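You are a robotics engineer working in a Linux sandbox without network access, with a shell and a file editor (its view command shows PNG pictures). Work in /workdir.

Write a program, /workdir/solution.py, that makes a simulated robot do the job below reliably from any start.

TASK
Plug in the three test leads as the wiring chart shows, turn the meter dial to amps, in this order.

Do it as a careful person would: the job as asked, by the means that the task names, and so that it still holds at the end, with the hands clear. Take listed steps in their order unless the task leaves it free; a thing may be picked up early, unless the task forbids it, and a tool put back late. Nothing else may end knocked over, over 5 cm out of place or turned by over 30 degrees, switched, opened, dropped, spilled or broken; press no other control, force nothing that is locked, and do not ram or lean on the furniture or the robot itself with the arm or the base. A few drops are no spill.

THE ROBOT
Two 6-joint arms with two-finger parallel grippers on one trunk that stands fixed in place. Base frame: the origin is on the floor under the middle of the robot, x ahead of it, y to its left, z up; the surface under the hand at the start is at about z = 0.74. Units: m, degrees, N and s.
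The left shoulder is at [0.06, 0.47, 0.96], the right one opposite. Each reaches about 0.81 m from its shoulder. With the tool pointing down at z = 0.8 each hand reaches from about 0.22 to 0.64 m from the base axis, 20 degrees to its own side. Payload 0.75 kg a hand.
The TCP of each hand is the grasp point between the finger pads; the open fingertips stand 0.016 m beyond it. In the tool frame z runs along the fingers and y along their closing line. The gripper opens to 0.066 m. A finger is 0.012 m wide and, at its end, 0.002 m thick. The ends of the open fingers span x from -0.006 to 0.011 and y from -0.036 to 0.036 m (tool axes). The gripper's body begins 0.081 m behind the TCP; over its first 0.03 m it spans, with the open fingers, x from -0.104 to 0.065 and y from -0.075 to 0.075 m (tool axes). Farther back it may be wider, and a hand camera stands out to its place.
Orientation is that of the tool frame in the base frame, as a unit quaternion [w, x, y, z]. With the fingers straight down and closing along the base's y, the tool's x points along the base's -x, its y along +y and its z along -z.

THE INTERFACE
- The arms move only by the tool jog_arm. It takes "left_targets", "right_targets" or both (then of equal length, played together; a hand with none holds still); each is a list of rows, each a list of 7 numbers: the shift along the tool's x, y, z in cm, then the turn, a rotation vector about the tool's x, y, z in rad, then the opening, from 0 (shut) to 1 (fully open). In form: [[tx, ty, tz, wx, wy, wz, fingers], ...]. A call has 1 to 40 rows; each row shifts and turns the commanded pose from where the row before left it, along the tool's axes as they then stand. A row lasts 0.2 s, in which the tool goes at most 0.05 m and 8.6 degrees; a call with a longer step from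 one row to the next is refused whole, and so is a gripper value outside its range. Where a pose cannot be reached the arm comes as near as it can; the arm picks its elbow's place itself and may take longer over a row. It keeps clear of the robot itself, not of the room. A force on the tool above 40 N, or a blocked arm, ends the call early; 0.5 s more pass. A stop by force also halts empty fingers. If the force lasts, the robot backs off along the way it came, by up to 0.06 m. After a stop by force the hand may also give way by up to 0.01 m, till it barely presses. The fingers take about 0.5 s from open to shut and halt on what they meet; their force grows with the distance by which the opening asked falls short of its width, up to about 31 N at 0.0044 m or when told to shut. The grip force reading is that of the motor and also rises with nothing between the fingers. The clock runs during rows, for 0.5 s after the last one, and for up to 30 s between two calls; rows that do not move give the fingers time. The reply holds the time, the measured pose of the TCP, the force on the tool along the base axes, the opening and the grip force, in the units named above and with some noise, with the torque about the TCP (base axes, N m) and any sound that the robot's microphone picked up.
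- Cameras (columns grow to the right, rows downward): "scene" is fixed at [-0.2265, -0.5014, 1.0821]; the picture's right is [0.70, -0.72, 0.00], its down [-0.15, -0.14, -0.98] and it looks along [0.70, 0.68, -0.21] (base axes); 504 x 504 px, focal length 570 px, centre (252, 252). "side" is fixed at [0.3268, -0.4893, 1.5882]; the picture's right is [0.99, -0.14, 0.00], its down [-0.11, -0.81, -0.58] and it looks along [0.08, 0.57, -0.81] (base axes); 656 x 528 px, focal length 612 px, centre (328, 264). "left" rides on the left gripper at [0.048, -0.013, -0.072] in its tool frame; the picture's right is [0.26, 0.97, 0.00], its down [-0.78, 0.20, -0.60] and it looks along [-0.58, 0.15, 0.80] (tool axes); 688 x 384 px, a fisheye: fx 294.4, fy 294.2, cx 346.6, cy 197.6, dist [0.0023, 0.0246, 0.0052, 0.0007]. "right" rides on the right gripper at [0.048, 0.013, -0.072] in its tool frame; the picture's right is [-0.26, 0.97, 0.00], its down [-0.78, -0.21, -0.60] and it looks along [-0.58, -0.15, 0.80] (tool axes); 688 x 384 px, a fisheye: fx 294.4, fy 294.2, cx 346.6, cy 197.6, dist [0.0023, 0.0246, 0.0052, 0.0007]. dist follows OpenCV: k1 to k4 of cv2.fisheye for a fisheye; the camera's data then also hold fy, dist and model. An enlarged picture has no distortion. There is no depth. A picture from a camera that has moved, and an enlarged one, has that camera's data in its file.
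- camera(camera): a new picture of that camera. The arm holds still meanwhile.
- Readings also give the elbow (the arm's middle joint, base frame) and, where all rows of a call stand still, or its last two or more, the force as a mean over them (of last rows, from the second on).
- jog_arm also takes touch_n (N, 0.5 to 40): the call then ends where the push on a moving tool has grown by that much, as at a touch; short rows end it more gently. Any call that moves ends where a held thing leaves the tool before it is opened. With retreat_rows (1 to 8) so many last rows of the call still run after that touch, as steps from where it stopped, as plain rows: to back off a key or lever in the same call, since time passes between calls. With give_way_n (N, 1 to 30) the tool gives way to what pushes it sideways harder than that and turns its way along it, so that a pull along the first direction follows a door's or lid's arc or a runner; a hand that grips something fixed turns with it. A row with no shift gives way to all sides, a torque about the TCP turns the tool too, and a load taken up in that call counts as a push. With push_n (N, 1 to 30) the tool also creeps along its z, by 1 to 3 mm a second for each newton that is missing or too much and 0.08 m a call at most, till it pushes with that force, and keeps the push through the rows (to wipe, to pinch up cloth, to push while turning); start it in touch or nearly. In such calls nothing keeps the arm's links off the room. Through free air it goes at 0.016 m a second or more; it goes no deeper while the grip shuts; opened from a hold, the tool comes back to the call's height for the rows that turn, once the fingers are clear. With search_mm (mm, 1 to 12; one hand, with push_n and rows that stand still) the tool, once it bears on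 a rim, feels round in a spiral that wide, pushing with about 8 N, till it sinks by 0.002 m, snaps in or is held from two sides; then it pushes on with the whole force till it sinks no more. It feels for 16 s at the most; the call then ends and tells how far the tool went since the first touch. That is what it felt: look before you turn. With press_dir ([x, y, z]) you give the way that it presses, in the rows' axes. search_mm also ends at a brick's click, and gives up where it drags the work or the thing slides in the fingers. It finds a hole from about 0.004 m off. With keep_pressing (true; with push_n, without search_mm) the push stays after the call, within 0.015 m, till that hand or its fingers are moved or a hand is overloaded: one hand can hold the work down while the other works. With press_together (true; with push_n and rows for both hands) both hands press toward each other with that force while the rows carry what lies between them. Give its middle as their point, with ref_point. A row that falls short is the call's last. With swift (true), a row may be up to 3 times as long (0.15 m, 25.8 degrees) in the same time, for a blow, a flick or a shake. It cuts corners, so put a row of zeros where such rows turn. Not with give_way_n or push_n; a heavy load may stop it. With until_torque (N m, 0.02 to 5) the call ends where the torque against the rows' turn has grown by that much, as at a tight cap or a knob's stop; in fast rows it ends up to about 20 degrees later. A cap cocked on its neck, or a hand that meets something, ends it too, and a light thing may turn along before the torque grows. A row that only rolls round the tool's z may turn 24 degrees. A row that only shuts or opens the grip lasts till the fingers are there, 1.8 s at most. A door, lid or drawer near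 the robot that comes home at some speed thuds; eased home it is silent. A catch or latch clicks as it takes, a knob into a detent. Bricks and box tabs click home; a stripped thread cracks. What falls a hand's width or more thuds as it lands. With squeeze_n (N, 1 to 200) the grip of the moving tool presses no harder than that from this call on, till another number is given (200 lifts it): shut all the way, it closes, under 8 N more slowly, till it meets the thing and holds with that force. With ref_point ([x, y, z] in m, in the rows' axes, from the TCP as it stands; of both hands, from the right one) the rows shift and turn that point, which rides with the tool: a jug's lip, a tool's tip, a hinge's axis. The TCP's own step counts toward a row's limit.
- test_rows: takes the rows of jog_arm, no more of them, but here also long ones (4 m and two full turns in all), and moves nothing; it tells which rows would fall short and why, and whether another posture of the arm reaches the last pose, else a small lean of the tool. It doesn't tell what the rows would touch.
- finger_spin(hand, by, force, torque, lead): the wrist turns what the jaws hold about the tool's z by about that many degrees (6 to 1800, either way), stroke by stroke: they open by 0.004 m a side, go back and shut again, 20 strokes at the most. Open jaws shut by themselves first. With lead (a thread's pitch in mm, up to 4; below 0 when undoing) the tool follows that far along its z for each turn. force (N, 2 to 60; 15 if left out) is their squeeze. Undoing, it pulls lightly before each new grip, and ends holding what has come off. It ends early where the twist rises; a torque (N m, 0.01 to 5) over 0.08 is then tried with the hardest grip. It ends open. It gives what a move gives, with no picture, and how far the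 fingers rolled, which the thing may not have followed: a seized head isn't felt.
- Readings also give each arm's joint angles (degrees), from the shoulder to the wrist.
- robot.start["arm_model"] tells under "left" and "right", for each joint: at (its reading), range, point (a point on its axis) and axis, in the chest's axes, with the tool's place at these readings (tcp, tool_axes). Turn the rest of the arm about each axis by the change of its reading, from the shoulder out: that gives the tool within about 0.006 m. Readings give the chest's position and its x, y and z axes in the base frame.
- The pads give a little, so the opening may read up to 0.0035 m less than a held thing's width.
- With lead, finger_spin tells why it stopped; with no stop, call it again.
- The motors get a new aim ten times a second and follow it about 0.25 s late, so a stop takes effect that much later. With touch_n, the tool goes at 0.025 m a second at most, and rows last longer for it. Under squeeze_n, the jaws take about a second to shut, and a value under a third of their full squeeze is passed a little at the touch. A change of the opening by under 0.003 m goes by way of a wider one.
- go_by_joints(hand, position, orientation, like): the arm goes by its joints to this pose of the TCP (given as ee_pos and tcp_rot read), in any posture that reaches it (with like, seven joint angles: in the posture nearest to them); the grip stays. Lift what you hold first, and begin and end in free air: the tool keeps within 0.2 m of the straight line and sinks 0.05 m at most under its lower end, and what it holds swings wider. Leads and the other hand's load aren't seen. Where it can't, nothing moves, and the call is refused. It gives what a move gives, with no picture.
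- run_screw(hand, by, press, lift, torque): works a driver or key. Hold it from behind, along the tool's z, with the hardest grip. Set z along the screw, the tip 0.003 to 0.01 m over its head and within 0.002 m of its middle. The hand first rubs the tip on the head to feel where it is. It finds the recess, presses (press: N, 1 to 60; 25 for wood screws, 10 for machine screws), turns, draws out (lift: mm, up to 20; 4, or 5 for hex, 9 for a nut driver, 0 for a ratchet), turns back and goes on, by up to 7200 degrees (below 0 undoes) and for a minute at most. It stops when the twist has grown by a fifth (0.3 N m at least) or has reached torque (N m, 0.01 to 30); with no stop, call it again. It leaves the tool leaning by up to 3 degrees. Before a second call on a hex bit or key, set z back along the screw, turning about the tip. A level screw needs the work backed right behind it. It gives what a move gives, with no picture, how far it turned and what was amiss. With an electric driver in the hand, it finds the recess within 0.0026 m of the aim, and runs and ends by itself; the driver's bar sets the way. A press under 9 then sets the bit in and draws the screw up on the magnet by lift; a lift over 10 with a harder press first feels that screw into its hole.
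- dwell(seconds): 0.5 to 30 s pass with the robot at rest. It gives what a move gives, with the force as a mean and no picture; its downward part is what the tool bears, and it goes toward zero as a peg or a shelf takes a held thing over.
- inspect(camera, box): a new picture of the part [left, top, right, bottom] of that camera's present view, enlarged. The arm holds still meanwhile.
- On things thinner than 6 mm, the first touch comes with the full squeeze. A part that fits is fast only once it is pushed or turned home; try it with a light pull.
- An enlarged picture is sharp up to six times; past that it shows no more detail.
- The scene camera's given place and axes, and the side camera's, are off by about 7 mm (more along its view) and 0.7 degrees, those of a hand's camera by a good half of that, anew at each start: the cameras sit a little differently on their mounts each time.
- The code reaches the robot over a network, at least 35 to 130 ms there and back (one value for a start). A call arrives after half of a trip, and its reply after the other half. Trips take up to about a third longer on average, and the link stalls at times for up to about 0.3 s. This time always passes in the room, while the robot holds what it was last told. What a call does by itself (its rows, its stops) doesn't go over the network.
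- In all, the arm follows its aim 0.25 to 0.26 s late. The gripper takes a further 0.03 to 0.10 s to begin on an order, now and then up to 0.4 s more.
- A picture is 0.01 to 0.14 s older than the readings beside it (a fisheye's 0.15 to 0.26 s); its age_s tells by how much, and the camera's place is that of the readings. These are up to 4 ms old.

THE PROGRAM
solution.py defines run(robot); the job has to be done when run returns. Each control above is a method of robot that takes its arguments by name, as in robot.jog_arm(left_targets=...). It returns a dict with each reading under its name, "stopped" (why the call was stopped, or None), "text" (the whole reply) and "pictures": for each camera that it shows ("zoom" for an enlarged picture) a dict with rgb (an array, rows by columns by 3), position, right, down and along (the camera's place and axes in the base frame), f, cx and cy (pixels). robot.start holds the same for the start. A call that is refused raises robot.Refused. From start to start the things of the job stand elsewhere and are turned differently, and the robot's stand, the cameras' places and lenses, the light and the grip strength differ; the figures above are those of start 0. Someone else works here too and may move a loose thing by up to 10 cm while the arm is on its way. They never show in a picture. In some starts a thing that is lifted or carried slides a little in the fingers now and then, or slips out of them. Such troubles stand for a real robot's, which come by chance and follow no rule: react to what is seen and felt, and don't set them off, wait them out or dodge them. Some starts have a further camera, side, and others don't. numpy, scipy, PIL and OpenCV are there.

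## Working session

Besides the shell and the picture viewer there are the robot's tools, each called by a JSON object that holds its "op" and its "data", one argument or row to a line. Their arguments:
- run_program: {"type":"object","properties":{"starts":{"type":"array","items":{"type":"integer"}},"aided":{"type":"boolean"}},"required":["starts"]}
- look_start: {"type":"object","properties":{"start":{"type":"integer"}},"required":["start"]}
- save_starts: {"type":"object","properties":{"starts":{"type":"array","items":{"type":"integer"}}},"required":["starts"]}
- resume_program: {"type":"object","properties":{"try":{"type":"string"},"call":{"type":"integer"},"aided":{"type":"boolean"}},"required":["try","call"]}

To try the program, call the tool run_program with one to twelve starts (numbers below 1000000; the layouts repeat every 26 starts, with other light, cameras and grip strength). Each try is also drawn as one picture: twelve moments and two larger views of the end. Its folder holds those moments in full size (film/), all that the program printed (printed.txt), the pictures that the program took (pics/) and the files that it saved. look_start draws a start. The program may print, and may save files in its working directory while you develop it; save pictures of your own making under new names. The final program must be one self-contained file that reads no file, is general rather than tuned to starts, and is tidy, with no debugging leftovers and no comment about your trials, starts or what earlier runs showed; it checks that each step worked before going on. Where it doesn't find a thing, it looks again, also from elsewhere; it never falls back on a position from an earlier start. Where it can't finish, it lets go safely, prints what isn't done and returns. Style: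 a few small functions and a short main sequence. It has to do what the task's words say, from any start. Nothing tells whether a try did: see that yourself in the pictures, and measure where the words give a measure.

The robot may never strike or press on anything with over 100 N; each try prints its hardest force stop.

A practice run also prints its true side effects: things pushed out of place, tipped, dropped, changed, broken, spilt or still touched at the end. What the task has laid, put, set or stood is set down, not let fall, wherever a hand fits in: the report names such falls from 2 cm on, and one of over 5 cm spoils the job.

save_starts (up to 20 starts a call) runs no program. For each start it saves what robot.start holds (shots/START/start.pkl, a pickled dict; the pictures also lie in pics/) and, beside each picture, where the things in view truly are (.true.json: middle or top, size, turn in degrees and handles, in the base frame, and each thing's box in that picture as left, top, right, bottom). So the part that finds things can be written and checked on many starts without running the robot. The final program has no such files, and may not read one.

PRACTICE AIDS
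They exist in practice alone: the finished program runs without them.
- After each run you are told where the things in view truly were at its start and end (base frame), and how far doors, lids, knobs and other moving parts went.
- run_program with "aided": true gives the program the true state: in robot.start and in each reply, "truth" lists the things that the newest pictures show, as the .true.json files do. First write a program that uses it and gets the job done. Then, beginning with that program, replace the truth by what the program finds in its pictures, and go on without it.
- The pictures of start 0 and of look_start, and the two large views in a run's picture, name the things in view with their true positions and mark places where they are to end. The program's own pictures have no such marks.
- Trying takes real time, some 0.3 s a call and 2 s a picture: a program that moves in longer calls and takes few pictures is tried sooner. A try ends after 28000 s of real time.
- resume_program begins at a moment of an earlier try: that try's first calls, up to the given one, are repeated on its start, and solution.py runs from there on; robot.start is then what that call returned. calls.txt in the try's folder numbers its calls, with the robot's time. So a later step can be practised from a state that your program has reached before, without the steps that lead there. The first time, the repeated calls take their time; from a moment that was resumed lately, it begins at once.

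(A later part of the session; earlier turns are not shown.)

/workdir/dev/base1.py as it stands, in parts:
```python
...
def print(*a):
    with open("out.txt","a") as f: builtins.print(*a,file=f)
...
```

View /workdir/runs/056_start312/film.png

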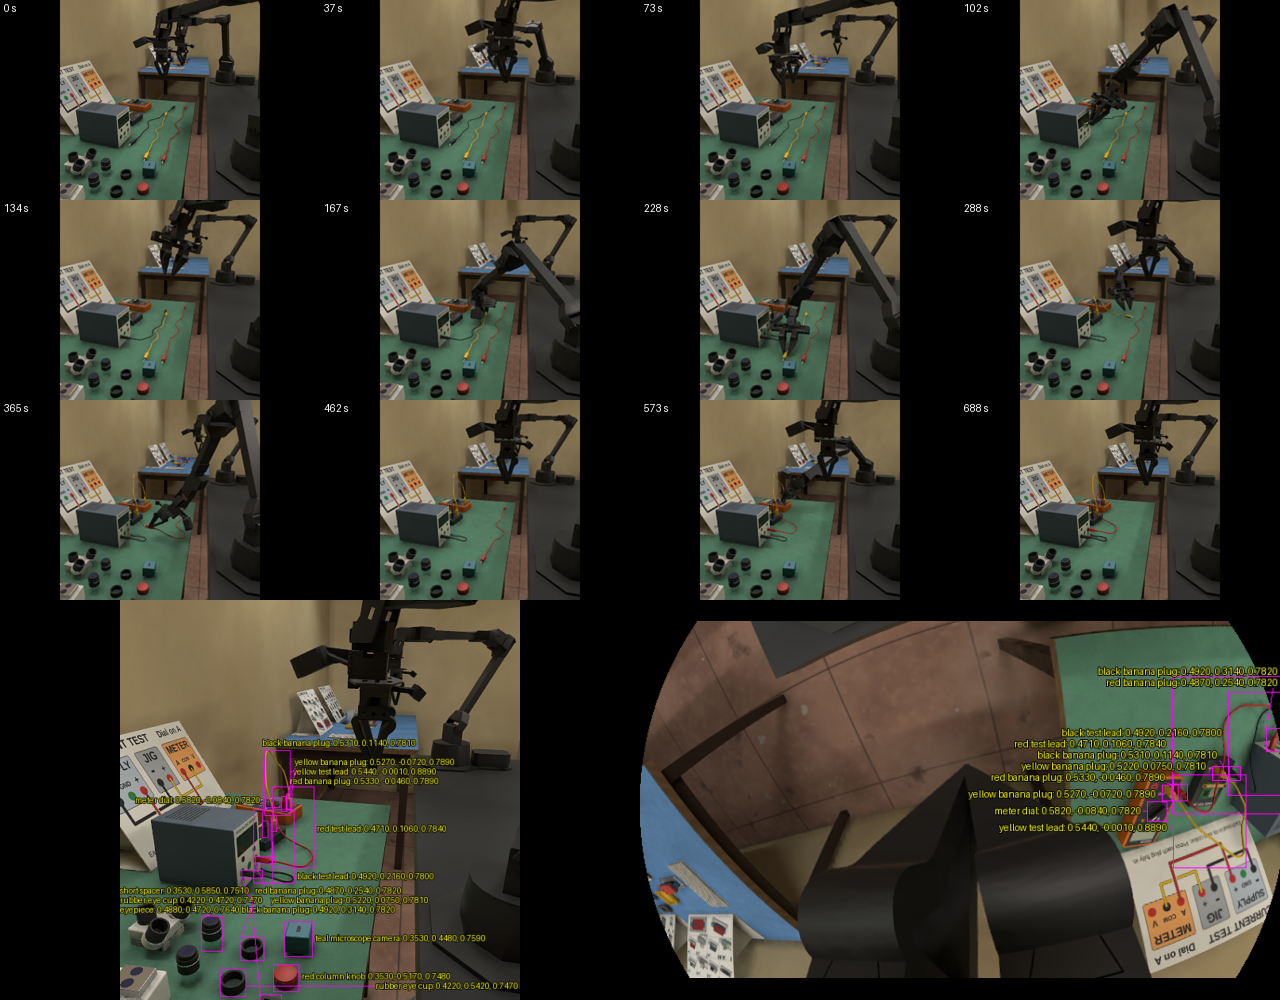

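{"op": "run_program", "data": {
  "starts": [324,325,326,327,328,329,330,331,332,333,334,335],
  "aided": false
}}

```text
start 324: the program ran to its end; ended at 732 s after 454 calls; force stops 0; side effects: none; picture: runs/057_start324/film.png
truly, at the start (base frame, m): red test lead middle [0.266, 0.004, 0.743]; red banana plug middle [0.243, 0.265, 0.746], turned -80.0 degrees; red banana plug middle [0.289, -0.257, 0.746], turned -101.0 degrees; yellow test lead middle [0.375, 0.146, 0.743]; yellow banana plug middle [0.431, 0.334, 0.746], turned -89.0 degrees; yellow banana plug middle [0.319, -0.044, 0.746], turned -119.0 degrees; black test lead middle [0.42, -0.019, 0.743]; black banana plug middle [0.423, 0.198, 0.746], turned -77.0 degrees; black banana plug middle [0.418, -0.236, 0.746], turned -113.0 degrees; meter dial middle [0.568, -0.125, 0.782], turned to 0.0 degrees (shut 0.0, open 135.0); bench supply middle [0.564, 0.209, 0.81], turned -83.0 degrees; test jig middle [0.537, 0.024, 0.759], turned -79.0 degrees; orange multimeter middle [0.58, -0.125, 0.758], turned -92.0 degrees; teal microscope camera middle [0.303, 0.398, 0.759], turned -84.0 degrees; eyepiece middle [0.438, 0.422, 0.764], turned -90.0 degrees; rubber eye cup middle [0.372, 0.422, 0.747], turned -90.0 degrees
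truly, at the end (base frame, m): red test lead middle [0.415, -0.005, 0.785]; red banana plug middle [0.517, -0.093, 0.789], turned -21.0 degrees; red banana plug middle [0.467, 0.162, 0.782], turned 152.0 degrees; yellow test lead middle [0.546, -0.069, 0.881]; yellow banana plug middle [0.5, -0.004, 0.781], turned -11.0 degrees; yellow banana plug middle [0.515, -0.119, 0.789], turned 178.0 degrees; black test lead middle [0.424, 0.128, 0.783]; black banana plug middle [0.459, 0.222, 0.782], turned 97.0 degrees; black banana plug middle [0.492, 0.035, 0.781], turned -167.0 degrees; meter dial middle [0.571, -0.121, 0.782], turned to 135.0 degrees (shut 0.0, open 135.0); teal microscope camera middle [0.303, 0.398, 0.759], turned -84.0 degrees; red column knob middle [0.303, 0.467, 0.748], turned -90.0 degrees; rubber eye cup middle [0.372, 0.422, 0.747], turned -90.0 degrees; short spacer middle [0.303, 0.535, 0.751], turned -97.0 degrees; eyepiece middle [0.438, 0.422, 0.764], turned -90.0 degrees; rubber eye cup middle [0.372, 0.492, 0.747], turned -90.0 degrees
truly, parts that move: meter dial turns from 0 (shut) to 135 (open) degrees: 0 at the start, 0 to 135 on the way, 135 at the end
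All three leads are plugged in and the dial is at amps.

start 325: the program ran to its end; ended at 588 s after 347 calls; force stops 0; side effects: none; picture: runs/057_start325/film.png
truly, at the start (base frame, m): red test lead middle [0.31, -0.111, 0.743]; red banana plug middle [0.341, 0.149, 0.746], turned -91.0 degrees; red banana plug middle [0.279, -0.371, 0.746], turned -113.0 degrees; yellow test lead middle [0.356, -0.069, 0.743]; yellow banana plug middle [0.376, 0.127, 0.746], turned -78.0 degrees; yellow banana plug middle [0.337, -0.265, 0.746], turned -109.0 degrees; black test lead middle [0.471, -0.172, 0.743]; black banana plug middle [0.458, 0.045, 0.746], turned 65.0 degrees; black banana plug middle [0.511, -0.386, 0.746], turned -175.0 degrees; meter dial middle [0.572, -0.277, 0.782], turned to 0.0 degrees (shut 0.0, open 135.0); teal microscope camera middle [0.353, 0.248, 0.759], turned -84.0 degrees; bench supply middle [0.595, 0.059, 0.81], turned -77.0 degrees; orange multimeter middle [0.584, -0.274, 0.758], turned -79.0 degrees; test jig middle [0.573, -0.125, 0.759], turned -74.0 degrees; rubber eye cup middle [0.422, 0.272, 0.747], turned -90.0 degrees; eyepiece middle [0.488, 0.272, 0.764], turned -90.0 degrees
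truly, at the end (base frame, m): red test lead middle [0.451, -0.131, 0.777]; red banana plug middle [0.502, 0.006, 0.782], turned -74.0 degrees; red banana plug middle [0.516, -0.26, 0.789], turned 169.0 degrees; yellow test lead middle [0.554, -0.232, 0.887]; yellow banana plug middle [0.538, -0.155, 0.781], turned 5.0 degrees; yellow banana plug middle [0.52, -0.286, 0.789], turned 150.0 degrees; black test lead middle [0.501, -0.004, 0.814]; black banana plug middle [0.488, 0.065, 0.782], turned 101.0 degrees; black banana plug middle [0.527, -0.117, 0.781], turned 175.0 degrees; meter dial middle [0.575, -0.277, 0.782], turned to 134.6 degrees (shut 0.0, open 135.0); long spacer middle [0.353, 0.455, 0.76], turned -85.0 degrees; short spacer middle [0.353, 0.385, 0.751], turned -97.0 degrees; red column knob middle [0.353, 0.317, 0.748], turned -90.0 degrees; camera adapter middle [0.422, 0.422, 0.761], turned -90.0 degrees; teal microscope camera middle [0.353, 0.248, 0.759], turned -84.0 degrees; rubber eye cup middle [0.422, 0.342, 0.747], turned -90.0 degrees
truly, parts that move: meter dial turns from 0 (shut) to 135 (open) degrees: 0 at the start, 0 to 135 on the way, 134.6 at the end
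All three leads are plugged in and the dial is at amps.

start 326: the program ran to its end; ended at 561 s after 338 calls; force stops 0; side effects: none; picture: runs/057_start326/film.png
truly, at the start (base frame, m): red test lead middle [0.286, 0.112, 0.743]; red banana plug middle [0.255, 0.372, 0.746], turned -56.0 degrees; red banana plug middle [0.318, -0.148, 0.746], turned -110.0 degrees; yellow test lead middle [0.286, 0.052, 0.745]; yellow banana plug middle [0.314, 0.241, 0.746], turned -62.0 degrees; yellow banana plug middle [0.265, -0.14, 0.746], turned -104.0 degrees; black test lead middle [0.462, 0.203, 0.743]; black banana plug middle [0.51, 0.415, 0.746], turned -89.0 degrees; black banana plug middle [0.416, -0.009, 0.746], turned -125.0 degrees; meter dial middle [0.54, -0.069, 0.782], turned to 0.0 degrees (shut 0.0, open 135.0); bench supply middle [0.579, 0.278, 0.81], turned -96.0 degrees; test jig middle [0.522, 0.11, 0.759], turned -81.0 degrees; orange multimeter middle [0.552, -0.072, 0.758], turned -105.0 degrees; teal microscope camera middle [0.303, 0.498, 0.759], turned -84.0 degrees; eyepiece middle [0.438, 0.522, 0.764], turned -90.0 degrees; rubber eye cup middle [0.372, 0.522, 0.747], turned -90.0 degrees
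truly, at the end (base frame, m): red test lead middle [0.438, 0.12, 0.782]; red banana plug middle [0.473, 0.258, 0.782], turned 84.0 degrees; red banana plug middle [0.496, -0.025, 0.789], turned 165.0 degrees; yellow test lead middle [0.513, 0.001, 0.882]; yellow banana plug middle [0.483, 0.084, 0.781], turned 8.0 degrees; yellow banana plug middle [0.489, -0.051, 0.789], turned 74.0 degrees; black test lead middle [0.438, 0.229, 0.779]; black banana plug middle [0.479, 0.318, 0.782], turned 84.0 degrees; black banana plug middle [0.477, 0.123, 0.782], turned -171.0 degrees; meter dial middle [0.543, -0.066, 0.782], turned to 133.6 degrees (shut 0.0, open 135.0); teal microscope camera middle [0.303, 0.498, 0.759], turned -84.0 degrees; rubber eye cup middle [0.372, 0.522, 0.747], turned -90.0 degrees; red column knob middle [0.303, 0.567, 0.748], turned -90.0 degrees; eyepiece middle [0.438, 0.522, 0.764], turned -90.0 degrees; rubber eye cup middle [0.372, 0.592, 0.747], turned -90.0 degrees; short spacer middle [0.303, 0.636, 0.751], turned -97.0 degrees
truly, parts that move: meter dial turns from 0 (shut) to 135 (open) degrees: 0 at the start, 0 to 135 on the way, 133.6 at the end
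All three leads are plugged in and the dial is at amps.

start 327: the program ran to its end; ended at 534 s after 337 calls; force stops 0; side effects: none; picture: runs/057_start327/film.png
truly, at the start (base frame, m): red test lead middle [0.28, -0.052, 0.743]; red banana plug middle [0.268, 0.209, 0.746], turned -82.0 degrees; red banana plug middle [0.291, -0.314, 0.746], turned -104.0 degrees; yellow test lead middle [0.33, 0.022, 0.743]; yellow banana plug middle [0.347, 0.218, 0.746], turned -78.0 degrees; yellow banana plug middle [0.313, -0.174, 0.746], turned -108.0 degrees; black test lead middle [0.402, 0.012, 0.743]; black banana plug middle [0.44, 0.226, 0.746], turned -87.0 degrees; black banana plug middle [0.365, -0.201, 0.746], turned -122.0 degrees; meter dial middle [0.522, -0.174, 0.782], turned to 0.0 degrees (shut 0.0, open 135.0); orange multimeter middle [0.534, -0.174, 0.758], turned -89.0 degrees; bench supply middle [0.59, 0.171, 0.81], turned -90.0 degrees; teal microscope camera middle [0.303, 0.348, 0.759], turned -84.0 degrees; test jig middle [0.572, -0.027, 0.759], turned -118.0 degrees
truly, at the end (base frame, m): red test lead middle [0.437, -0.003, 0.781]; red banana plug middle [0.487, 0.14, 0.782], turned 90.0 degrees; red banana plug middle [0.467, -0.148, 0.789], turned 150.0 degrees; yellow test lead middle [0.514, -0.11, 0.887]; yellow banana plug middle [0.526, -0.025, 0.781], turned -18.0 degrees; yellow banana plug middle [0.467, -0.174, 0.789], turned -180.0 degrees; black test lead middle [0.472, 0.106, 0.781]; black banana plug middle [0.485, 0.2, 0.782], turned 90.0 degrees; black banana plug middle [0.545, 0.01, 0.781], turned -168.0 degrees; meter dial middle [0.523, -0.173, 0.782], turned to 134.0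 degrees (shut 0.0, open 135.0); teal microscope camera middle [0.303, 0.348, 0.759], turned -84.0 degrees; red column knob middle [0.303, 0.417, 0.748], turned -90.0 degrees; short spacer middle [0.303, 0.485, 0.751], turned -97.0 degrees; rubber eye cup middle [0.372, 0.372, 0.747], turned -90.0 degrees; rubber eye cup middle [0.372, 0.442, 0.747], turned -90.0 degrees; long spacer middle [0.303, 0.555, 0.76], turned -85.0 degrees
truly, parts that move: meter dial turns from 0 (shut) to 135 (open) degrees: 0 at the start, 0 to 135 on the way, 134 at the end
All three leads are plugged in and the dial is at amps.

start 328: the program ran to its end; ended at 545 s after 339 calls; force stops 0; side effects: none; picture: runs/057_start328/film.png
truly, at the start (base frame, m): red test lead middle [0.301, 0.034, 0.743]; red banana plug middle [0.286, 0.296, 0.746], turned -81.0 degrees; red banana plug middle [0.315, -0.227, 0.746], turned -103.0 degrees; yellow test lead middle [0.412, 0.035, 0.743]; yellow banana plug middle [0.405, 0.232, 0.746], turned -70.0 degrees; yellow banana plug middle [0.421, -0.162, 0.746], turned -101.0 degrees; black test lead middle [0.449, -0.057, 0.743]; black banana plug middle [0.478, 0.158, 0.746], turned -84.0 degrees; black banana plug middle [0.422, -0.272, 0.746], turned -120.0 degrees; meter dial middle [0.574, -0.212, 0.782], turned to 0.0 degrees (shut 0.0, open 135.0); teal microscope camera middle [0.353, 0.298, 0.759], turned -84.0 degrees; bench supply middle [0.618, 0.148, 0.81], turned -88.0 degrees; rubber eye cup middle [0.422, 0.322, 0.747], turned -90.0 degrees; eyepiece middle [0.488, 0.322, 0.764], turned -90.0 degrees; test jig middle [0.611, -0.061, 0.759], turned -109.0 degrees; red column knob middle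 [0.353, 0.367, 0.748], turned -90.0 degrees
truly, at the end (base frame, m): red test lead middle [0.469, -0.033, 0.781]; red banana plug middle [0.516, 0.115, 0.782], turned -96.0 degrees; red banana plug middle [0.518, -0.187, 0.789], turned 162.0 degrees; yellow test lead middle [0.587, -0.15, 0.868]; yellow banana plug middle [0.565, -0.066, 0.781], turned 2.0 degrees; yellow banana plug middle [0.519, -0.213, 0.789], turned -98.0 degrees; black test lead middle [0.507, 0.072, 0.783]; black banana plug middle [0.514, 0.174, 0.782], turned 91.0 degrees; black banana plug middle [0.578, -0.028, 0.781], turned -169.0 degrees; meter dial middle [0.575, -0.21, 0.782], turned to 134.6 degrees (shut 0.0, open 135.0); short spacer middle [0.353, 0.435, 0.751], turned -97.0 degrees; red column knob middle [0.353, 0.367, 0.748], turned -90.0 degrees; teal microscope camera middle [0.353, 0.298, 0.759], turned -84.0 degrees; long spacer middle [0.353, 0.505, 0.76], turned -85.0 degrees; camera adapter middle [0.422, 0.472, 0.761], turned -90.0 degrees; rubber eye cup middle [0.422, 0.392, 0.747], turned -90.0 degrees
truly, parts that move: meter dial turns from 0 (shut) to 135 (open) degrees: 0 at the start, 0 to 135 on the way, 134.6 at the end
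All three leads are plugged in and the dial is at amps.

start 329: the program ran to its end; ended at 706 s after 497 calls; force stops 0; side effects: none; picture: runs/057_start329/film.png
truly, at the start (base frame, m): red test lead middle [0.337, -0.097, 0.743]; red banana plug middle [0.341, 0.164, 0.746], turned -86.0 degrees; red banana plug middle [0.333, -0.359, 0.746], turned -107.0 degrees; yellow test lead middle [0.381, -0.075, 0.743]; yellow banana plug middle [0.412, 0.12, 0.746], turned -81.0 degrees; yellow banana plug middle [0.35, -0.269, 0.746], turned -112.0 degrees; black test lead middle [0.472, -0.115, 0.743]; black banana plug middle [0.476, 0.103, 0.746], turned -78.0 degrees; black banana plug middle [0.468, -0.331, 0.746], turned -113.0 degrees; meter dial middle [0.578, -0.215, 0.782], turned to 0.0 degrees (shut 0.0, open 135.0); teal microscope camera middle [0.353, 0.298, 0.759], turned -84.0 degrees; rubber eye cup middle [0.422, 0.322, 0.747], turned -90.0 degrees; bench supply middle [0.656, 0.163, 0.81], turned -77.0 degrees; eyepiece middle [0.488, 0.322, 0.764], turned -90.0 degrees; test jig middle [0.601, -0.057, 0.759], turned -104.0 degrees; orange multimeter middle [0.589, -0.216, 0.758], turned -97.0 degrees
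truly, at the end (base frame, m): red test lead middle [0.507, -0.044, 0.782]; red banana plug middle [0.563, 0.11, 0.782], turned 1.0 degrees; red banana plug middle [0.525, -0.182, 0.789], turned 143.0 degrees; yellow test lead middle [0.563, -0.155, 0.884]; yellow banana plug middle [0.555, -0.066, 0.781], turned -13.0 degrees; yellow banana plug middle [0.522, -0.208, 0.789], turned 165.0 degrees; black test lead middle [0.509, 0.069, 0.784]; black banana plug middle [0.549, 0.169, 0.782], turned -68.0 degrees; black banana plug middle [0.565, -0.027, 0.781], turned -171.0 degrees; meter dial middle [0.577, -0.215, 0.782], turned to 133.7 degrees (shut 0.0, open 135.0); short spacer middle [0.353, 0.436, 0.751], turned -97.0 degrees; red column knob middle [0.353, 0.367, 0.748], turned -90.0 degrees; teal microscope camera middle [0.353, 0.298, 0.759], turned -84.0 degrees; long spacer middle [0.353, 0.506, 0.76], turned -85.0 degrees; camera adapter middle [0.422, 0.472, 0.761], turned -90.0 degrees; rubber eye cup middle [0.422, 0.392, 0.747], turned -90.0 degrees
truly, parts that move: meter dial turns from 0 (shut) to 135 (open) degrees: 0 at the start, 0 to 135 on the way, 133.7 at the end
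Trying again: the plug didn't go into jig +
All three leads are plugged in and the dial is at amps.

start 330: the program ran to its end; ended at 627 s after 378 calls; force stops 0; side effects: none; picture: runs/057_start330/film.png
truly, at the start (base frame, m): red test lead middle [0.26, 0.068, 0.743]; red banana plug middle [0.254, 0.329, 0.746], turned -83.0 degrees; red banana plug middle [0.265, -0.194, 0.746], turned -105.0 degrees; yellow test lead middle [0.391, 0.06, 0.744]; yellow banana plug middle [0.347, 0.252, 0.746], turned -133.0 degrees; yellow banana plug middle [0.441, -0.131, 0.746], turned -9.0 degrees; black test lead middle [0.416, 0.037, 0.743]; black banana plug middle [0.477, 0.245, 0.746], turned -89.0 degrees; black banana plug middle [0.357, -0.172, 0.746], turned -127.0 degrees; meter dial middle [0.554, -0.189, 0.782], turned to 0.0 degrees (shut 0.0, open 135.0); orange multimeter middle [0.566, -0.189, 0.758], turned -92.0 degrees; teal microscope camera middle [0.303, 0.348, 0.759], turned -84.0 degrees; test jig middle [0.581, -0.049, 0.759], turned -112.0 degrees
truly, at the end (base frame, m): red test lead middle [0.489, -0.013, 0.782]; red banana plug middle [0.573, 0.13, 0.782], turned -62.0 degrees; red banana plug middle [0.501, -0.159, 0.789], turned 158.0 degrees; yellow test lead middle [0.547, -0.123, 0.886]; yellow banana plug middle [0.535, -0.051, 0.782], turned -21.0 degrees; yellow banana plug middle [0.499, -0.185, 0.789], turned -93.0 degrees; black test lead middle [0.516, 0.084, 0.78]; black banana plug middle [0.564, 0.19, 0.782], turned -74.0 degrees; black banana plug middle [0.55, -0.015, 0.781], turned -171.0 degrees; meter dial middle [0.555, -0.187, 0.782], turned to 134.3 degrees (shut 0.0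, open 135.0); teal microscope camera middle [0.303, 0.348, 0.759], turned -84.0 degrees; red column knob middle [0.303, 0.417, 0.748], turned -90.0 degrees; short spacer middle [0.303, 0.485, 0.751], turned -97.0 degrees; rubber eye cup middle [0.372, 0.372, 0.747], turned -90.0 degrees; rubber eye cup middle [0.372, 0.442, 0.747], turned -90.0 degrees; long spacer middle [0.303, 0.555, 0.76], turned -85.0 degrees
truly, parts that move: meter dial turns from 0 (shut) to 135 (open) degrees: 0 at the start, 0 to 135 on the way, 134.3 at the end
Trying again: the jig isn't where it was seen
All three leads are plugged in and the dial is at amps.

start 331: the program ran to its end; ended at 547 s after 351 calls; force stops 0; side effects: none; picture: runs/057_start331/film.png
truly, at the start (base frame, m): red test lead middle [0.288, 0.067, 0.743]; red banana plug middle [0.317, 0.327, 0.746], turned -91.0 degrees; red banana plug middle [0.258, -0.193, 0.746], turned -112.0 degrees; yellow test lead middle [0.322, 0.051, 0.743]; yellow banana plug middle [0.351, 0.246, 0.746], turned -81.0 degrees; yellow banana plug middle [0.295, -0.144, 0.746], turned -111.0 degrees; black test lead middle [0.403, -0.046, 0.743]; black banana plug middle [0.441, 0.168, 0.746], turned 41.0 degrees; black banana plug middle [0.383, -0.262, 0.746], turned 145.0 degrees; meter dial middle [0.506, -0.083, 0.782], turned to 0.0 degrees (shut 0.0, open 135.0); test jig middle [0.524, 0.049, 0.759], turned -89.0 degrees; bench supply middle [0.57, 0.269, 0.81], turned -75.0 degrees; teal microscope camera middle [0.303, 0.398, 0.759], turned -84.0 degrees; orange multimeter middle [0.518, -0.083, 0.758], turned -93.0 degrees; eyepiece middle [0.438, 0.422, 0.764], turned -90.0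 degrees; rubber eye cup middle [0.372, 0.422, 0.747], turned -90.0 degrees
truly, at the end (base frame, m): red test lead middle [0.416, 0.074, 0.779]; red banana plug middle [0.478, 0.213, 0.782], turned -69.0 degrees; red banana plug middle [0.452, -0.053, 0.789], turned 157.0 degrees; yellow test lead middle [0.484, -0.037, 0.892]; yellow banana plug middle [0.482, 0.028, 0.781], turned -11.0 degrees; yellow banana plug middle [0.451, -0.079, 0.789], turned 177.0 degrees; black test lead middle [0.43, 0.165, 0.78]; black banana plug middle [0.462, 0.271, 0.782], turned 103.0 degrees; black banana plug middle [0.482, 0.068, 0.781], turned -179.0 degrees; meter dial middle [0.507, -0.082, 0.782], turned to 135.0 degrees (shut 0.0, open 135.0); teal microscope camera middle [0.303, 0.398, 0.759], turned -84.0 degrees; red column knob middle [0.303, 0.467, 0.748], turned -90.0 degrees; rubber eye cup middle [0.372, 0.422, 0.747], turned -90.0 degrees; short spacer middle [0.303, 0.535, 0.751], turned -97.0 degrees; eyepiece middle [0.438, 0.422, 0.764], turned -90.0 degrees; rubber eye cup middle [0.372, 0.492, 0.747], turned -90.0 degrees
truly, parts that move: meter dial turns from 0 (shut) to 135 (open) degrees: 0 at the start, 0 to 135 on the way, 135 at the end
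All three leads are plugged in and the dial is at amps.

start 332: the program ran to its end; ended at 547 s after 347 calls; force stops 0; side effects: none; picture: runs/057_start332/film.png
truly, at the start (base frame, m): red test lead middle [0.282, -0.036, 0.743]; red banana plug middle [0.314, 0.224, 0.746], turned -92.0 degrees; red banana plug middle [0.249, -0.296, 0.746], turned -113.0 degrees; yellow test lead middle [0.321, -0.166, 0.743]; yellow banana plug middle [0.316, 0.031, 0.746], turned -71.0 degrees; yellow banana plug middle [0.327, -0.363, 0.746], turned -102.0 degrees; black test lead middle [0.42, -0.005, 0.743]; black banana plug middle [0.457, 0.208, 0.746], turned -86.0 degrees; black banana plug middle [0.383, -0.219, 0.746], turned -122.0 degrees; meter dial middle [0.529, -0.213, 0.782], turned to 0.0 degrees (shut 0.0, open 135.0); bench supply middle [0.571, 0.09, 0.81], turned -95.0 degrees; test jig middle [0.584, -0.075, 0.759], turned -74.0 degrees; orange multimeter middle [0.541, -0.213, 0.758], turned -88.0 degrees; teal microscope camera middle [0.303, 0.298, 0.759], turned -84.0 degrees; eyepiece middle [0.438, 0.322, 0.764], turned -90.0 degrees; rubber eye cup middle [0.372, 0.322, 0.747], turned -90.0 degrees
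truly, at the end (base frame, m): red test lead middle [0.415, -0.051, 0.78]; red banana plug middle [0.466, 0.07, 0.782], turned 82.0 degrees; red banana plug middle [0.474, -0.188, 0.789], turned 152.0 degrees; yellow test lead middle [0.542, -0.192, 0.874]; yellow banana plug middle [0.55, -0.106, 0.782], turned 6.0 degrees; yellow banana plug middle [0.475, -0.214, 0.789], turned 92.0 degrees; black test lead middle [0.462, 0.037, 0.781]; black banana plug middle [0.471, 0.13, 0.782], turned 84.0 degrees; black banana plug middle [0.539, -0.067, 0.781], turned -175.0 degrees; meter dial middle [0.531, -0.212, 0.782], turned to 135.0 degrees (shut 0.0, open 135.0); short spacer middle [0.303, 0.435, 0.751], turned -97.0 degrees; red column knob middle [0.303, 0.367, 0.748], turned -90.0 degrees; teal microscope camera middle [0.303, 0.298, 0.759], turned -84.0 degrees; long spacer middle [0.303, 0.505, 0.76], turned -85.0 degrees; camera adapter middle [0.372, 0.472, 0.761], turned -90.0 degrees; rubber eye cup middle [0.372, 0.392, 0.747], turned -90.0 degrees
truly, parts that move: meter dial turns from 0 (shut) to 135 (open) degrees: 0 at the start, 0 to 135 on the way, 135 at the end
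All three leads are plugged in and the dial is at amps.

start 333: the program ran to its end; ended at 557 s after 352 calls; force stops 0; side effects: none; picture: runs/057_start333/film.png
truly, at the start (base frame, m): red test lead middle [0.232, -0.03, 0.743]; red banana plug middle [0.22, 0.232, 0.746], turned -82.0 degrees; red banana plug middle [0.245, -0.292, 0.746], turned -103.0 degrees; yellow test lead middle [0.354, -0.093, 0.743]; yellow banana plug middle [0.363, 0.103, 0.746], turned -75.0 degrees; yellow banana plug middle [0.346, -0.291, 0.746], turned -105.0 degrees; black test lead middle [0.39, -0.079, 0.743]; black banana plug middle [0.4, 0.138, 0.746], turned -79.0 degrees; black banana plug middle [0.381, -0.296, 0.746], turned -115.0 degrees; meter dial middle [0.512, -0.255, 0.782], turned to 0.0 degrees (shut 0.0, open 135.0); orange multimeter middle [0.524, -0.256, 0.758], turned -94.0 degrees; test jig middle [0.516, -0.095, 0.759], turned -96.0 degrees; bench supply middle [0.572, 0.133, 0.81], turned -74.0 degrees; teal microscope camera middle [0.303, 0.298, 0.759], turned -84.0 degrees; rubber eye cup middle [0.372, 0.322, 0.747], turned -90.0 degrees; eyepiece middle [0.438, 0.322, 0.764], turned -90.0 degrees
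truly, at the end (base frame, m): red test lead middle [0.418, -0.075, 0.782]; red banana plug middle [0.481, 0.075, 0.782], turned -54.0 degrees; red banana plug middle [0.461, -0.221, 0.789], turned 155.0 degrees; yellow test lead middle [0.491, -0.184, 0.888]; yellow banana plug middle [0.472, -0.11, 0.782], turned -5.0 degrees; yellow banana plug middle [0.459, -0.247, 0.79], turned 164.0 degrees; black test lead middle [0.436, 0.027, 0.784]; black banana plug middle [0.465, 0.133, 0.782], turned 98.0 degrees; black banana plug middle [0.476, -0.07, 0.782], turned 175.0 degrees; meter dial middle [0.515, -0.252, 0.782], turned to 135.0 degrees (shut 0.0, open 135.0); short spacer middle [0.303, 0.436, 0.751], turned -97.0 degrees; red column knob middle [0.303, 0.367, 0.748], turned -90.0 degrees; long spacer middle [0.303, 0.506, 0.76], turned -85.0 degrees; teal microscope camera middle [0.303, 0.298, 0.759], turned -84.0 degrees; camera adapter middle [0.372, 0.472, 0.761], turned -90.0 degrees; rubber eye cup middle [0.372, 0.392, 0.747], turned -90.0 degrees
truly, parts that move: meter dial turns from 0 (shut) to 135 (open) degrees: 0 at the start, 0 to 135 on the way, 135 at the end
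All three leads are plugged in and the dial is at amps.

start 334: the program ran to its end; ended at 474 s after 305 calls; force stops 0; side effects: none; picture: runs/057_start334/film.png
truly, at the start (base frame, m): red test lead middle [0.257, -0.07, 0.743]; red banana plug middle [0.247, 0.191, 0.746], turned -83.0 degrees; red banana plug middle [0.266, -0.333, 0.746], turned -104.0 degrees; yellow test lead middle [0.317, -0.11, 0.743]; yellow banana plug middle [0.294, 0.085, 0.746], turned -66.0 degrees; yellow banana plug middle [0.342, -0.306, 0.746], turned -96.0 degrees; black test lead middle [0.408, -0.054, 0.743]; black banana plug middle [0.413, 0.164, 0.746], turned -78.0 degrees; black banana plug middle [0.403, -0.27, 0.746], turned -113.0 degrees; meter dial middle [0.551, -0.24, 0.782], turned to 0.0 degrees (shut 0.0, open 135.0); test jig middle [0.52, -0.067, 0.759], turned -84.0 degrees; bench supply middle [0.6, 0.132, 0.81], turned -79.0 degrees; orange multimeter middle [0.563, -0.242, 0.758], turned -103.0 degrees; teal microscope camera middle [0.303, 0.298, 0.759], turned -84.0 degrees; eyepiece middle [0.438, 0.322, 0.764], turned -90.0 degrees; rubber eye cup middle [0.372, 0.322, 0.747], turned -90.0 degrees
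truly, at the end (base frame, m): red test lead middle [0.455, -0.068, 0.792]; red banana plug middle [0.505, 0.082, 0.782], turned -63.0 degrees; red banana plug middle [0.502, -0.202, 0.789], turned 157.0 degrees; yellow test lead middle [0.515, -0.164, 0.887]; yellow banana plug middle [0.48, -0.091, 0.781], turned 7.0 degrees; yellow banana plug middle [0.496, -0.228, 0.789], turned 167.0 degrees; black test lead middle [0.441, 0.043, 0.786]; black banana plug middle [0.493, 0.141, 0.782], turned -77.0 degrees; black banana plug middle [0.476, -0.051, 0.781], turned -174.0 degrees; meter dial middle [0.551, -0.24, 0.782], turned to 134.6 degrees (shut 0.0, open 135.0); short spacer middle [0.303, 0.436, 0.751], turned -97.0 degrees; red column knob middle [0.303, 0.367, 0.748], turned -90.0 degrees; teal microscope camera middle [0.303, 0.298, 0.759], turned -84.0 degrees; long spacer middle [0.303, 0.506, 0.76], turned -85.0 degrees; camera adapter middle [0.372, 0.472, 0.761], turned -90.0 degrees; rubber eye cup middle [0.372, 0.392, 0.747], turned -90.0 degrees
truly, parts that move: meter dial turns from 0 (shut) to 135 (open) degrees: 0 at the start, 0 to 135 on the way, 134.6 at the end
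All three leads are plugged in and the dial is at amps.

start 335: the program ran to its end; ended at 716 s after 433 calls; force stops 0; side effects: none; picture: runs/057_start335/film.png
truly, at the start (base frame, m): red test lead middle [0.242, -0.016, 0.743]; red banana plug middle [0.225, 0.245, 0.746], turned -81.0 degrees; red banana plug middle [0.259, -0.278, 0.746], turned -102.0 degrees; yellow test lead middle [0.348, 0.019, 0.743]; yellow banana plug middle [0.344, 0.215, 0.746], turned -71.0 degrees; yellow banana plug middle [0.353, -0.179, 0.746], turned -102.0 degrees; black test lead middle [0.405, -0.053, 0.743]; black banana plug middle [0.442, 0.161, 0.746], turned -86.0 degrees; black banana plug middle [0.369, -0.267, 0.746], turned -122.0 degrees; meter dial middle [0.521, -0.234, 0.782], turned to 0.0 degrees (shut 0.0, open 135.0); orange multimeter middle [0.533, -0.232, 0.758], turned -82.0 degrees; bench supply middle [0.571, 0.137, 0.81], turned -70.0 degrees; teal microscope camera middle [0.303, 0.298, 0.759], turned -84.0 degrees; test jig middle [0.547, -0.063, 0.759], turned -84.0 degrees; rubber eye cup middle [0.372, 0.322, 0.747], turned -90.0 degrees; eyepiece middle [0.438, 0.322, 0.764], turned -90.0 degrees
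truly, at the end (base frame, m): red test lead middle [0.423, -0.076, 0.778]; red banana plug middle [0.485, 0.074, 0.782], turned 76.0 degrees; red banana plug middle [0.463, -0.214, 0.789], turned 167.0 degrees; yellow test lead middle [0.514, -0.145, 0.87]; yellow banana plug middle [0.507, -0.088, 0.781], turned -83.0 degrees; yellow banana plug middle [0.466, -0.24, 0.789], turned -12.0 degrees; black test lead middle [0.44, 0.034, 0.782]; black banana plug middle [0.464, 0.13, 0.782], turned 84.0 degrees; black banana plug middle [0.504, -0.048, 0.782], turned -174.0 degrees; meter dial middle [0.522, -0.232, 0.782], turned to 134.1 degrees (shut 0.0, open 135.0); short spacer middle [0.303, 0.435, 0.751], turned -97.0 degrees; red column knob middle [0.303, 0.367, 0.748], turned -90.0 degrees; teal microscope camera middle [0.303, 0.298, 0.759], turned -84.0 degrees; long spacer middle [0.303, 0.505, 0.76], turned -85.0 degrees; camera adapter middle [0.372, 0.472, 0.761], turned -90.0 degrees; rubber eye cup middle [0.372, 0.392, 0.747], turned -90.0 degrees
truly, parts that move: meter dial turns from 0 (shut) to 135 (open) degrees: 0 at the start, 0 to 135 on the way, 134.1 at the end
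Trying again: the yellow plug can't be reached as it lies
Trying again: the jig isn't where it was seen
All three leads are plugged in and the dial is at amps.
```

{"op": "run_program", "data": {
  "starts": [336,337],
  "aided": false
}}

```text
start 336: the program ran to its end; ended at 589 s after 355 calls; force stops 0; side effects: none; picture: runs/058_start336/film.png
truly, at the start (base frame, m): red test lead middle [0.326, -0.006, 0.743]; red banana plug middle [0.348, 0.254, 0.746], turned -89.0 degrees; red banana plug middle [0.304, -0.268, 0.746], turned -111.0 degrees; yellow test lead middle [0.448, -0.062, 0.744]; yellow banana plug middle [0.403, 0.129, 0.746], turned -164.0 degrees; yellow banana plug middle [0.495, -0.254, 0.746], turned -29.0 degrees; black test lead middle [0.438, -0.001, 0.743]; black banana plug middle [0.443, 0.216, 0.746], turned -76.0 degrees; black banana plug middle [0.434, -0.218, 0.746], turned -111.0 degrees; meter dial middle [0.596, -0.139, 0.782], turned to 0.0 degrees (shut 0.0, open 135.0); bench supply middle [0.58, 0.194, 0.81], turned -80.0 degrees; teal microscope camera middle [0.353, 0.348, 0.759], turned -84.0 degrees; test jig middle [0.582, 0.0, 0.759], turned -76.0 degrees; rubber eye cup middle [0.422, 0.372, 0.747], turned -90.0 degrees; eyepiece middle [0.488, 0.372, 0.764], turned -90.0 degrees; red column knob middle [0.353, 0.417, 0.748], turned -90.0 degrees
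truly, at the end (base frame, m): red test lead middle [0.472, 0.01, 0.779]; red banana plug middle [0.483, 0.147, 0.782], turned -50.0 degrees; red banana plug middle [0.537, -0.12, 0.789], turned 157.0 degrees; yellow test lead middle [0.543, -0.045, 0.81]; yellow banana plug middle [0.541, -0.146, 0.789], turned -9.0 degrees; yellow banana plug middle [0.546, -0.029, 0.781], turned -176.0 degrees; black test lead middle [0.459, 0.103, 0.783]; black banana plug middle [0.473, 0.206, 0.782], turned -62.0 degrees; black banana plug middle [0.537, 0.01, 0.781], turned -166.0 degrees; meter dial middle [0.596, -0.139, 0.782], turned to 135.0 degrees (shut 0.0, open 135.0); teal microscope camera middle [0.353, 0.348, 0.759], turned -84.0 degrees; red column knob middle [0.353, 0.417, 0.748], turned -90.0 degrees; short spacer middle [0.353, 0.485, 0.751], turned -97.0 degrees; long spacer middle [0.353, 0.555, 0.76], turned -85.0 degrees; rubber eye cup middle [0.422, 0.372, 0.747], turned -90.0 degrees; rubber eye cup middle [0.422, 0.442, 0.747], turned -90.0 degrees
truly, parts that move: meter dial turns from 0 (shut) to 135 (open) degrees: 0 at the start, 0 to 135 on the way, 135 at the end
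All three leads are plugged in and the dial is at amps.

start 337: the program ran to its end; ended at 627 s after 403 calls; force stops 0; side effects: none; picture: runs/058_start337/film.png
truly, at the start (base frame, m): red test lead middle [0.372, -0.007, 0.743]; red banana plug middle [0.449, 0.244, 0.746], turned 155.0 degrees; red banana plug middle [0.329, -0.266, 0.746], turned 126.0 degrees; yellow test lead middle [0.375, 0.009, 0.743]; yellow banana plug middle [0.398, 0.205, 0.746], turned -79.0 degrees; yellow banana plug middle [0.351, -0.186, 0.746], turned -110.0 degrees; black test lead middle [0.482, -0.028, 0.743]; black banana plug middle [0.513, 0.187, 0.746], turned -85.0 degrees; black banana plug middle [0.453, -0.243, 0.746], turned -120.0 degrees; meter dial middle [0.596, -0.254, 0.782], turned to 0.0 degrees (shut 0.0, open 135.0); bench supply middle [0.603, 0.082, 0.81], turned -95.0 degrees; teal microscope camera middle [0.353, 0.298, 0.759], turned -84.0 degrees; test jig middle [0.557, -0.079, 0.759], turned -68.0 degrees; rubber eye cup middle [0.422, 0.322, 0.747], turned -90.0 degrees
truly, at the end (base frame, m): red test lead middle [0.462, -0.065, 0.783]; red banana plug middle [0.497, 0.061, 0.782], turned 86.0 degrees; red banana plug middle [0.54, -0.228, 0.789], turned 163.0 degrees; yellow test lead middle [0.537, -0.155, 0.81]; yellow banana plug middle [0.526, -0.113, 0.781], turned 11.0 degrees; yellow banana plug middle [0.541, -0.255, 0.789], turned 4.0 degrees; black test lead middle [0.447, 0.034, 0.783]; black banana plug middle [0.502, 0.121, 0.782], turned 83.0 degrees; black banana plug middle [0.511, -0.075, 0.781], turned -179.0 degrees; meter dial middle [0.597, -0.252, 0.782], turned to 134.9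 degrees (shut 0.0, open 135.0); short spacer middle [0.353, 0.436, 0.751], turned -97.0 degrees; red column knob middle [0.353, 0.367, 0.748], turned -90.0 degrees; teal microscope camera middle [0.353, 0.298, 0.759], turned -84.0 degrees; long spacer middle [0.353, 0.506, 0.76], turned -85.0 degrees; camera adapter middle [0.422, 0.472, 0.761], turned -90.0 degrees; rubber eye cup middle [0.422, 0.392, 0.747], turned -90.0 degrees
truly, parts that move: meter dial turns from 0 (shut) to 135 (open) degrees: 0 at the start, 0 to 135 on the way, 134.9 at the end
All three leads are plugged in and the dial is at amps.
```

```bash
cd /workdir && ls runs/057_start329 && head -5 runs/057_start329/calls.txt | cut -c1-300 && ls runs/057_start329/pics | head -5 && ls runs/057_start329/pics | wc -l && grep -il "thud\|left the tool" runs/05[67]_*/*.txt
```

```text
calls.txt
film
film.png
pics
printed.txt
solution.py
1 2.6 s jog_arm
2 5.8 s jog_arm
3 5.8 s inspect
4 11.6 s jog_arm
5 11.7 s inspect
000_left.json
000_left.png
000_right.json
000_right.png
000_scene.json
162
```

```bash
cd /workdir && cat > /tmp/mont.py <<'EOF'
import sys,glob,os
from PIL import Image,ImageDraw
run,lo,hi,cols,size=sys.argv[1],*map(int,sys.argv[2:6])
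fs=[f for f in sorted(glob.glob(f'runs/{run}/pics/*zoom*.png')) if lo<=int(os.path.basename(f).split('_')[0])<=hi]
rows=-(-len(fs)//cols)
M=Image.new('RGB',(cols*size,rows*size))
for i,f in enumerate(fs):
    im=Image.open(f).convert('RGB').resize((size,size),Image.LANCZOS); ImageDraw.Draw(im).text((3,3),os.path.basename(f)[:3],fill=(255,255,0)); M.paste(im,((i%cols)*size,(i//cols)*size))
M.save(sys.argv[6]); print(len(fs))
EOF
ls runs/056_start312/pics | grep png | tr '\n' ' ' | cut -c1-400; python3 /tmp/mont.py 056_start312 0 999 10 150 v/a312.png; python3 /tmp/mont.py 057_start329 0 999 10 150 v/a329.png; cmp solution.py runs/058_start337/solution.py && echo same
```

```text
000_left.png 000_right.png 000_scene.png 000_side.png 004_zoom.png 007_zoom.png 011_zoom.png 014_zoom.png 018_zoom.png 021_zoom.png 024_zoom.png 027_zoom.png 030_zoom.png 032_zoom.png 047_zoom.png 051_zoom.png 055_zoom.png 077_zoom.png 081_zoom.png 084_zoom.png 098_zoom.png 102_zoom.png 105_zoom.png 129_zoom.png 132_zoom.png 134_zoom.png 147_zoom.png 150_zoom.png 154_zoom.png 165_zoom.png 168_zoom
65
77
same
```

View /workdir/v/a312.png

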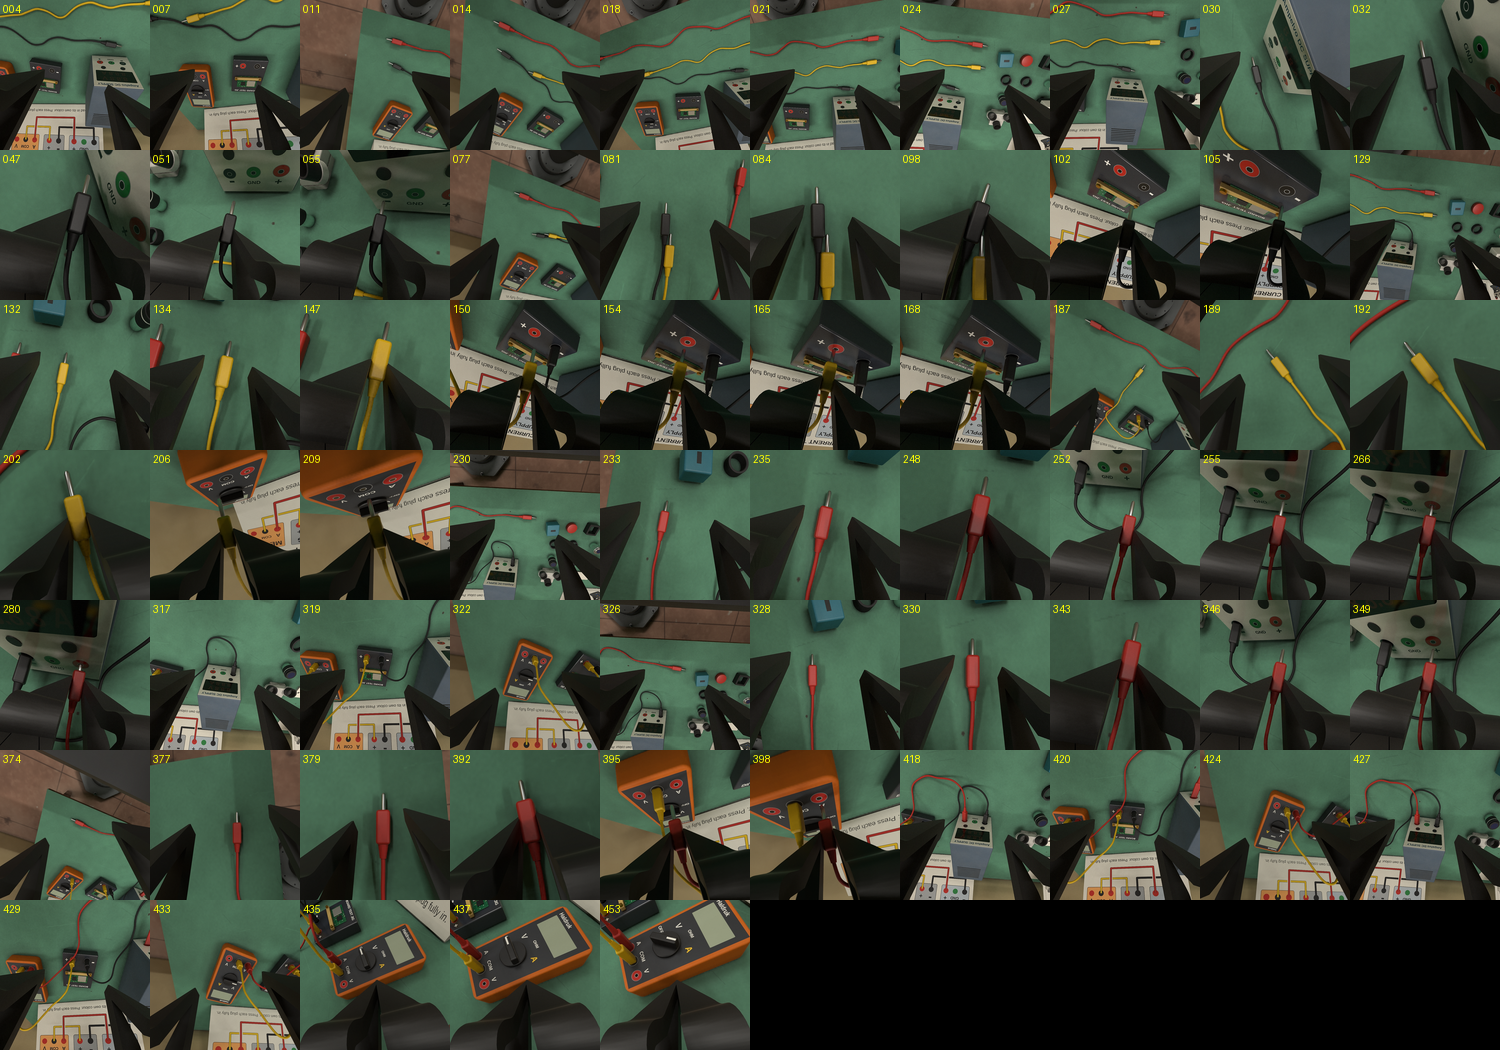

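View /workdir/v/a329.png

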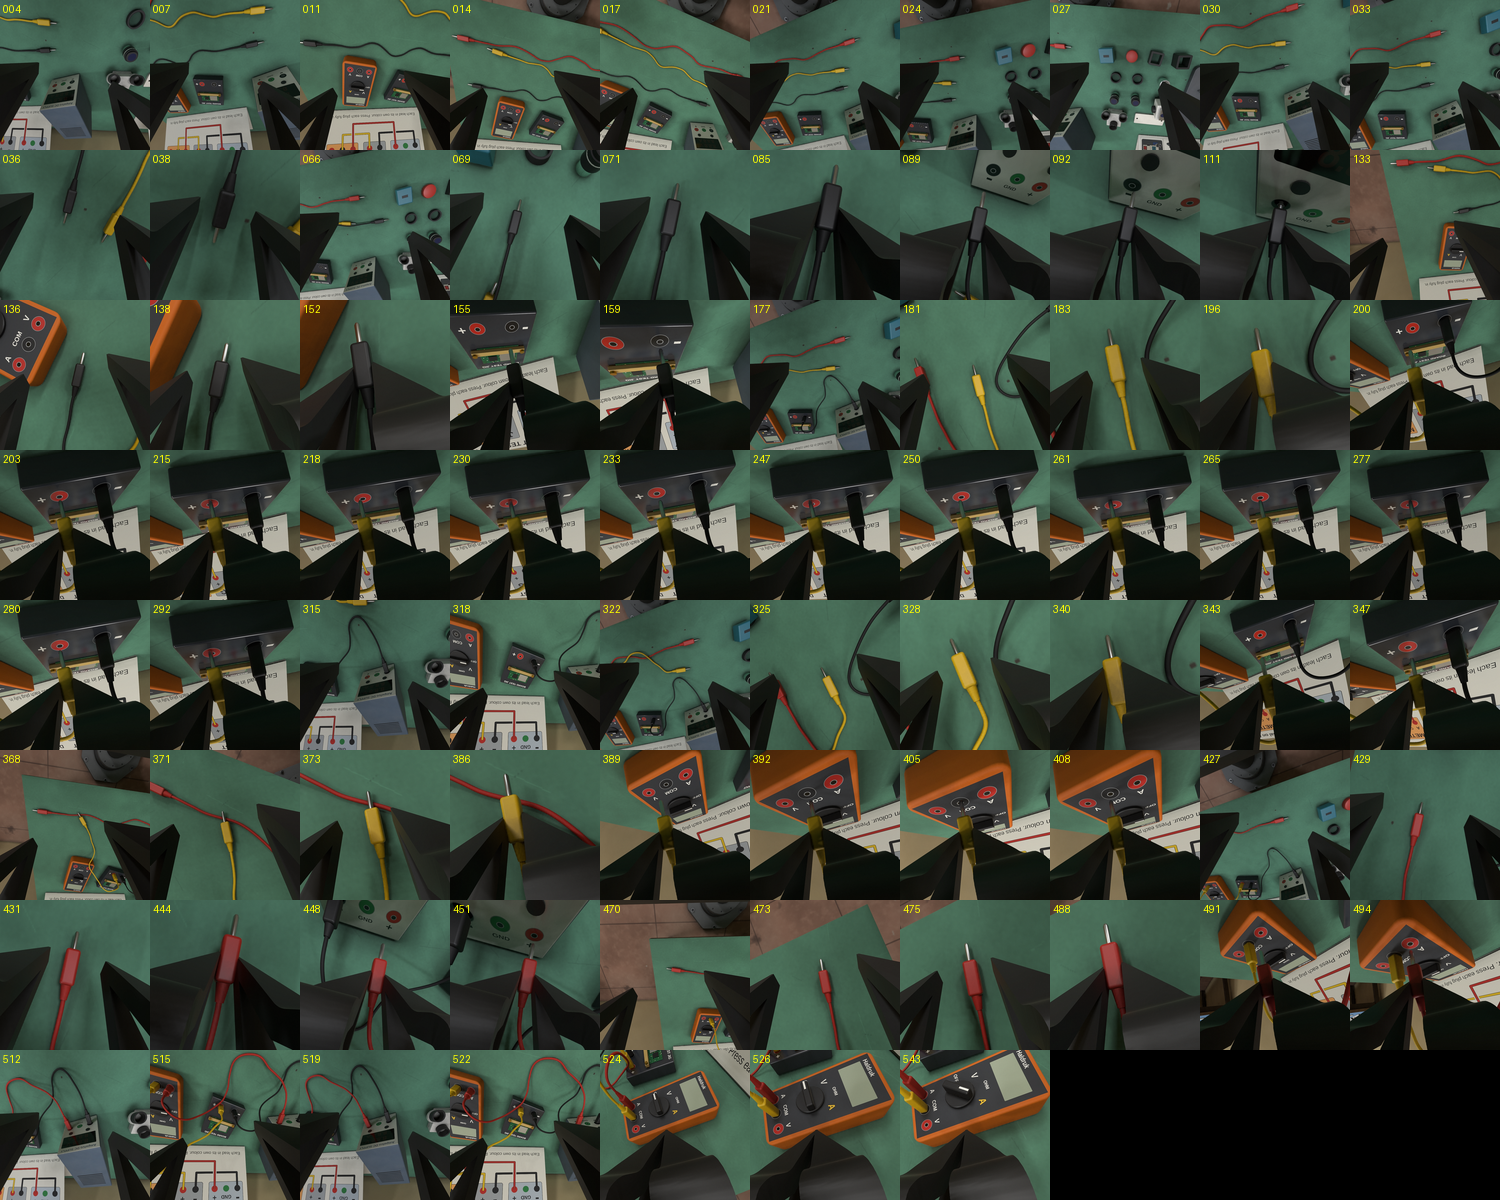

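```bash
cd /workdir && python3 /tmp/mont.py 056_start314 0 200 10 150 v/a314.png; python3 /tmp/mont.py 057_start330 60 260 10 150 v/a330.png; python3 /tmp/mont.py 057_start335 60 300 10 150 v/a335.png; python3 - <<'EOF'
from PIL import Image
ims=[Image.open(f'/workdir/v/a{n}.png') for n in (314,330,335)]
M=Image.new('RGB',(1500,sum(i.height+12 for i in ims)),'white');y=0
for i in ims: M.paste(i,(0,y)); y+=i.height+12
M.save('/workdir/v/o.png')
EOF
grep -n -i "open(\|pickle\|truth\|imwrite\|trial\|layout\|debug\|TODO" solution.py; grep -n "print(" solution.py; grep -n "^import\|^from" solution.py
```

```text
34
27
35
1269:            print(f"Trying again: {mishap}")
1289:    print("Not done: " + ", ".join(undone) if undone else "All three leads are plugged in and the dial is at amps.")
5:import collections
6:import contextlib
7:import itertools
9:import cv2
10:import numpy as np
11:from numpy.linalg import inv, norm
12:from scipy.spatial.transform import Rotation
```

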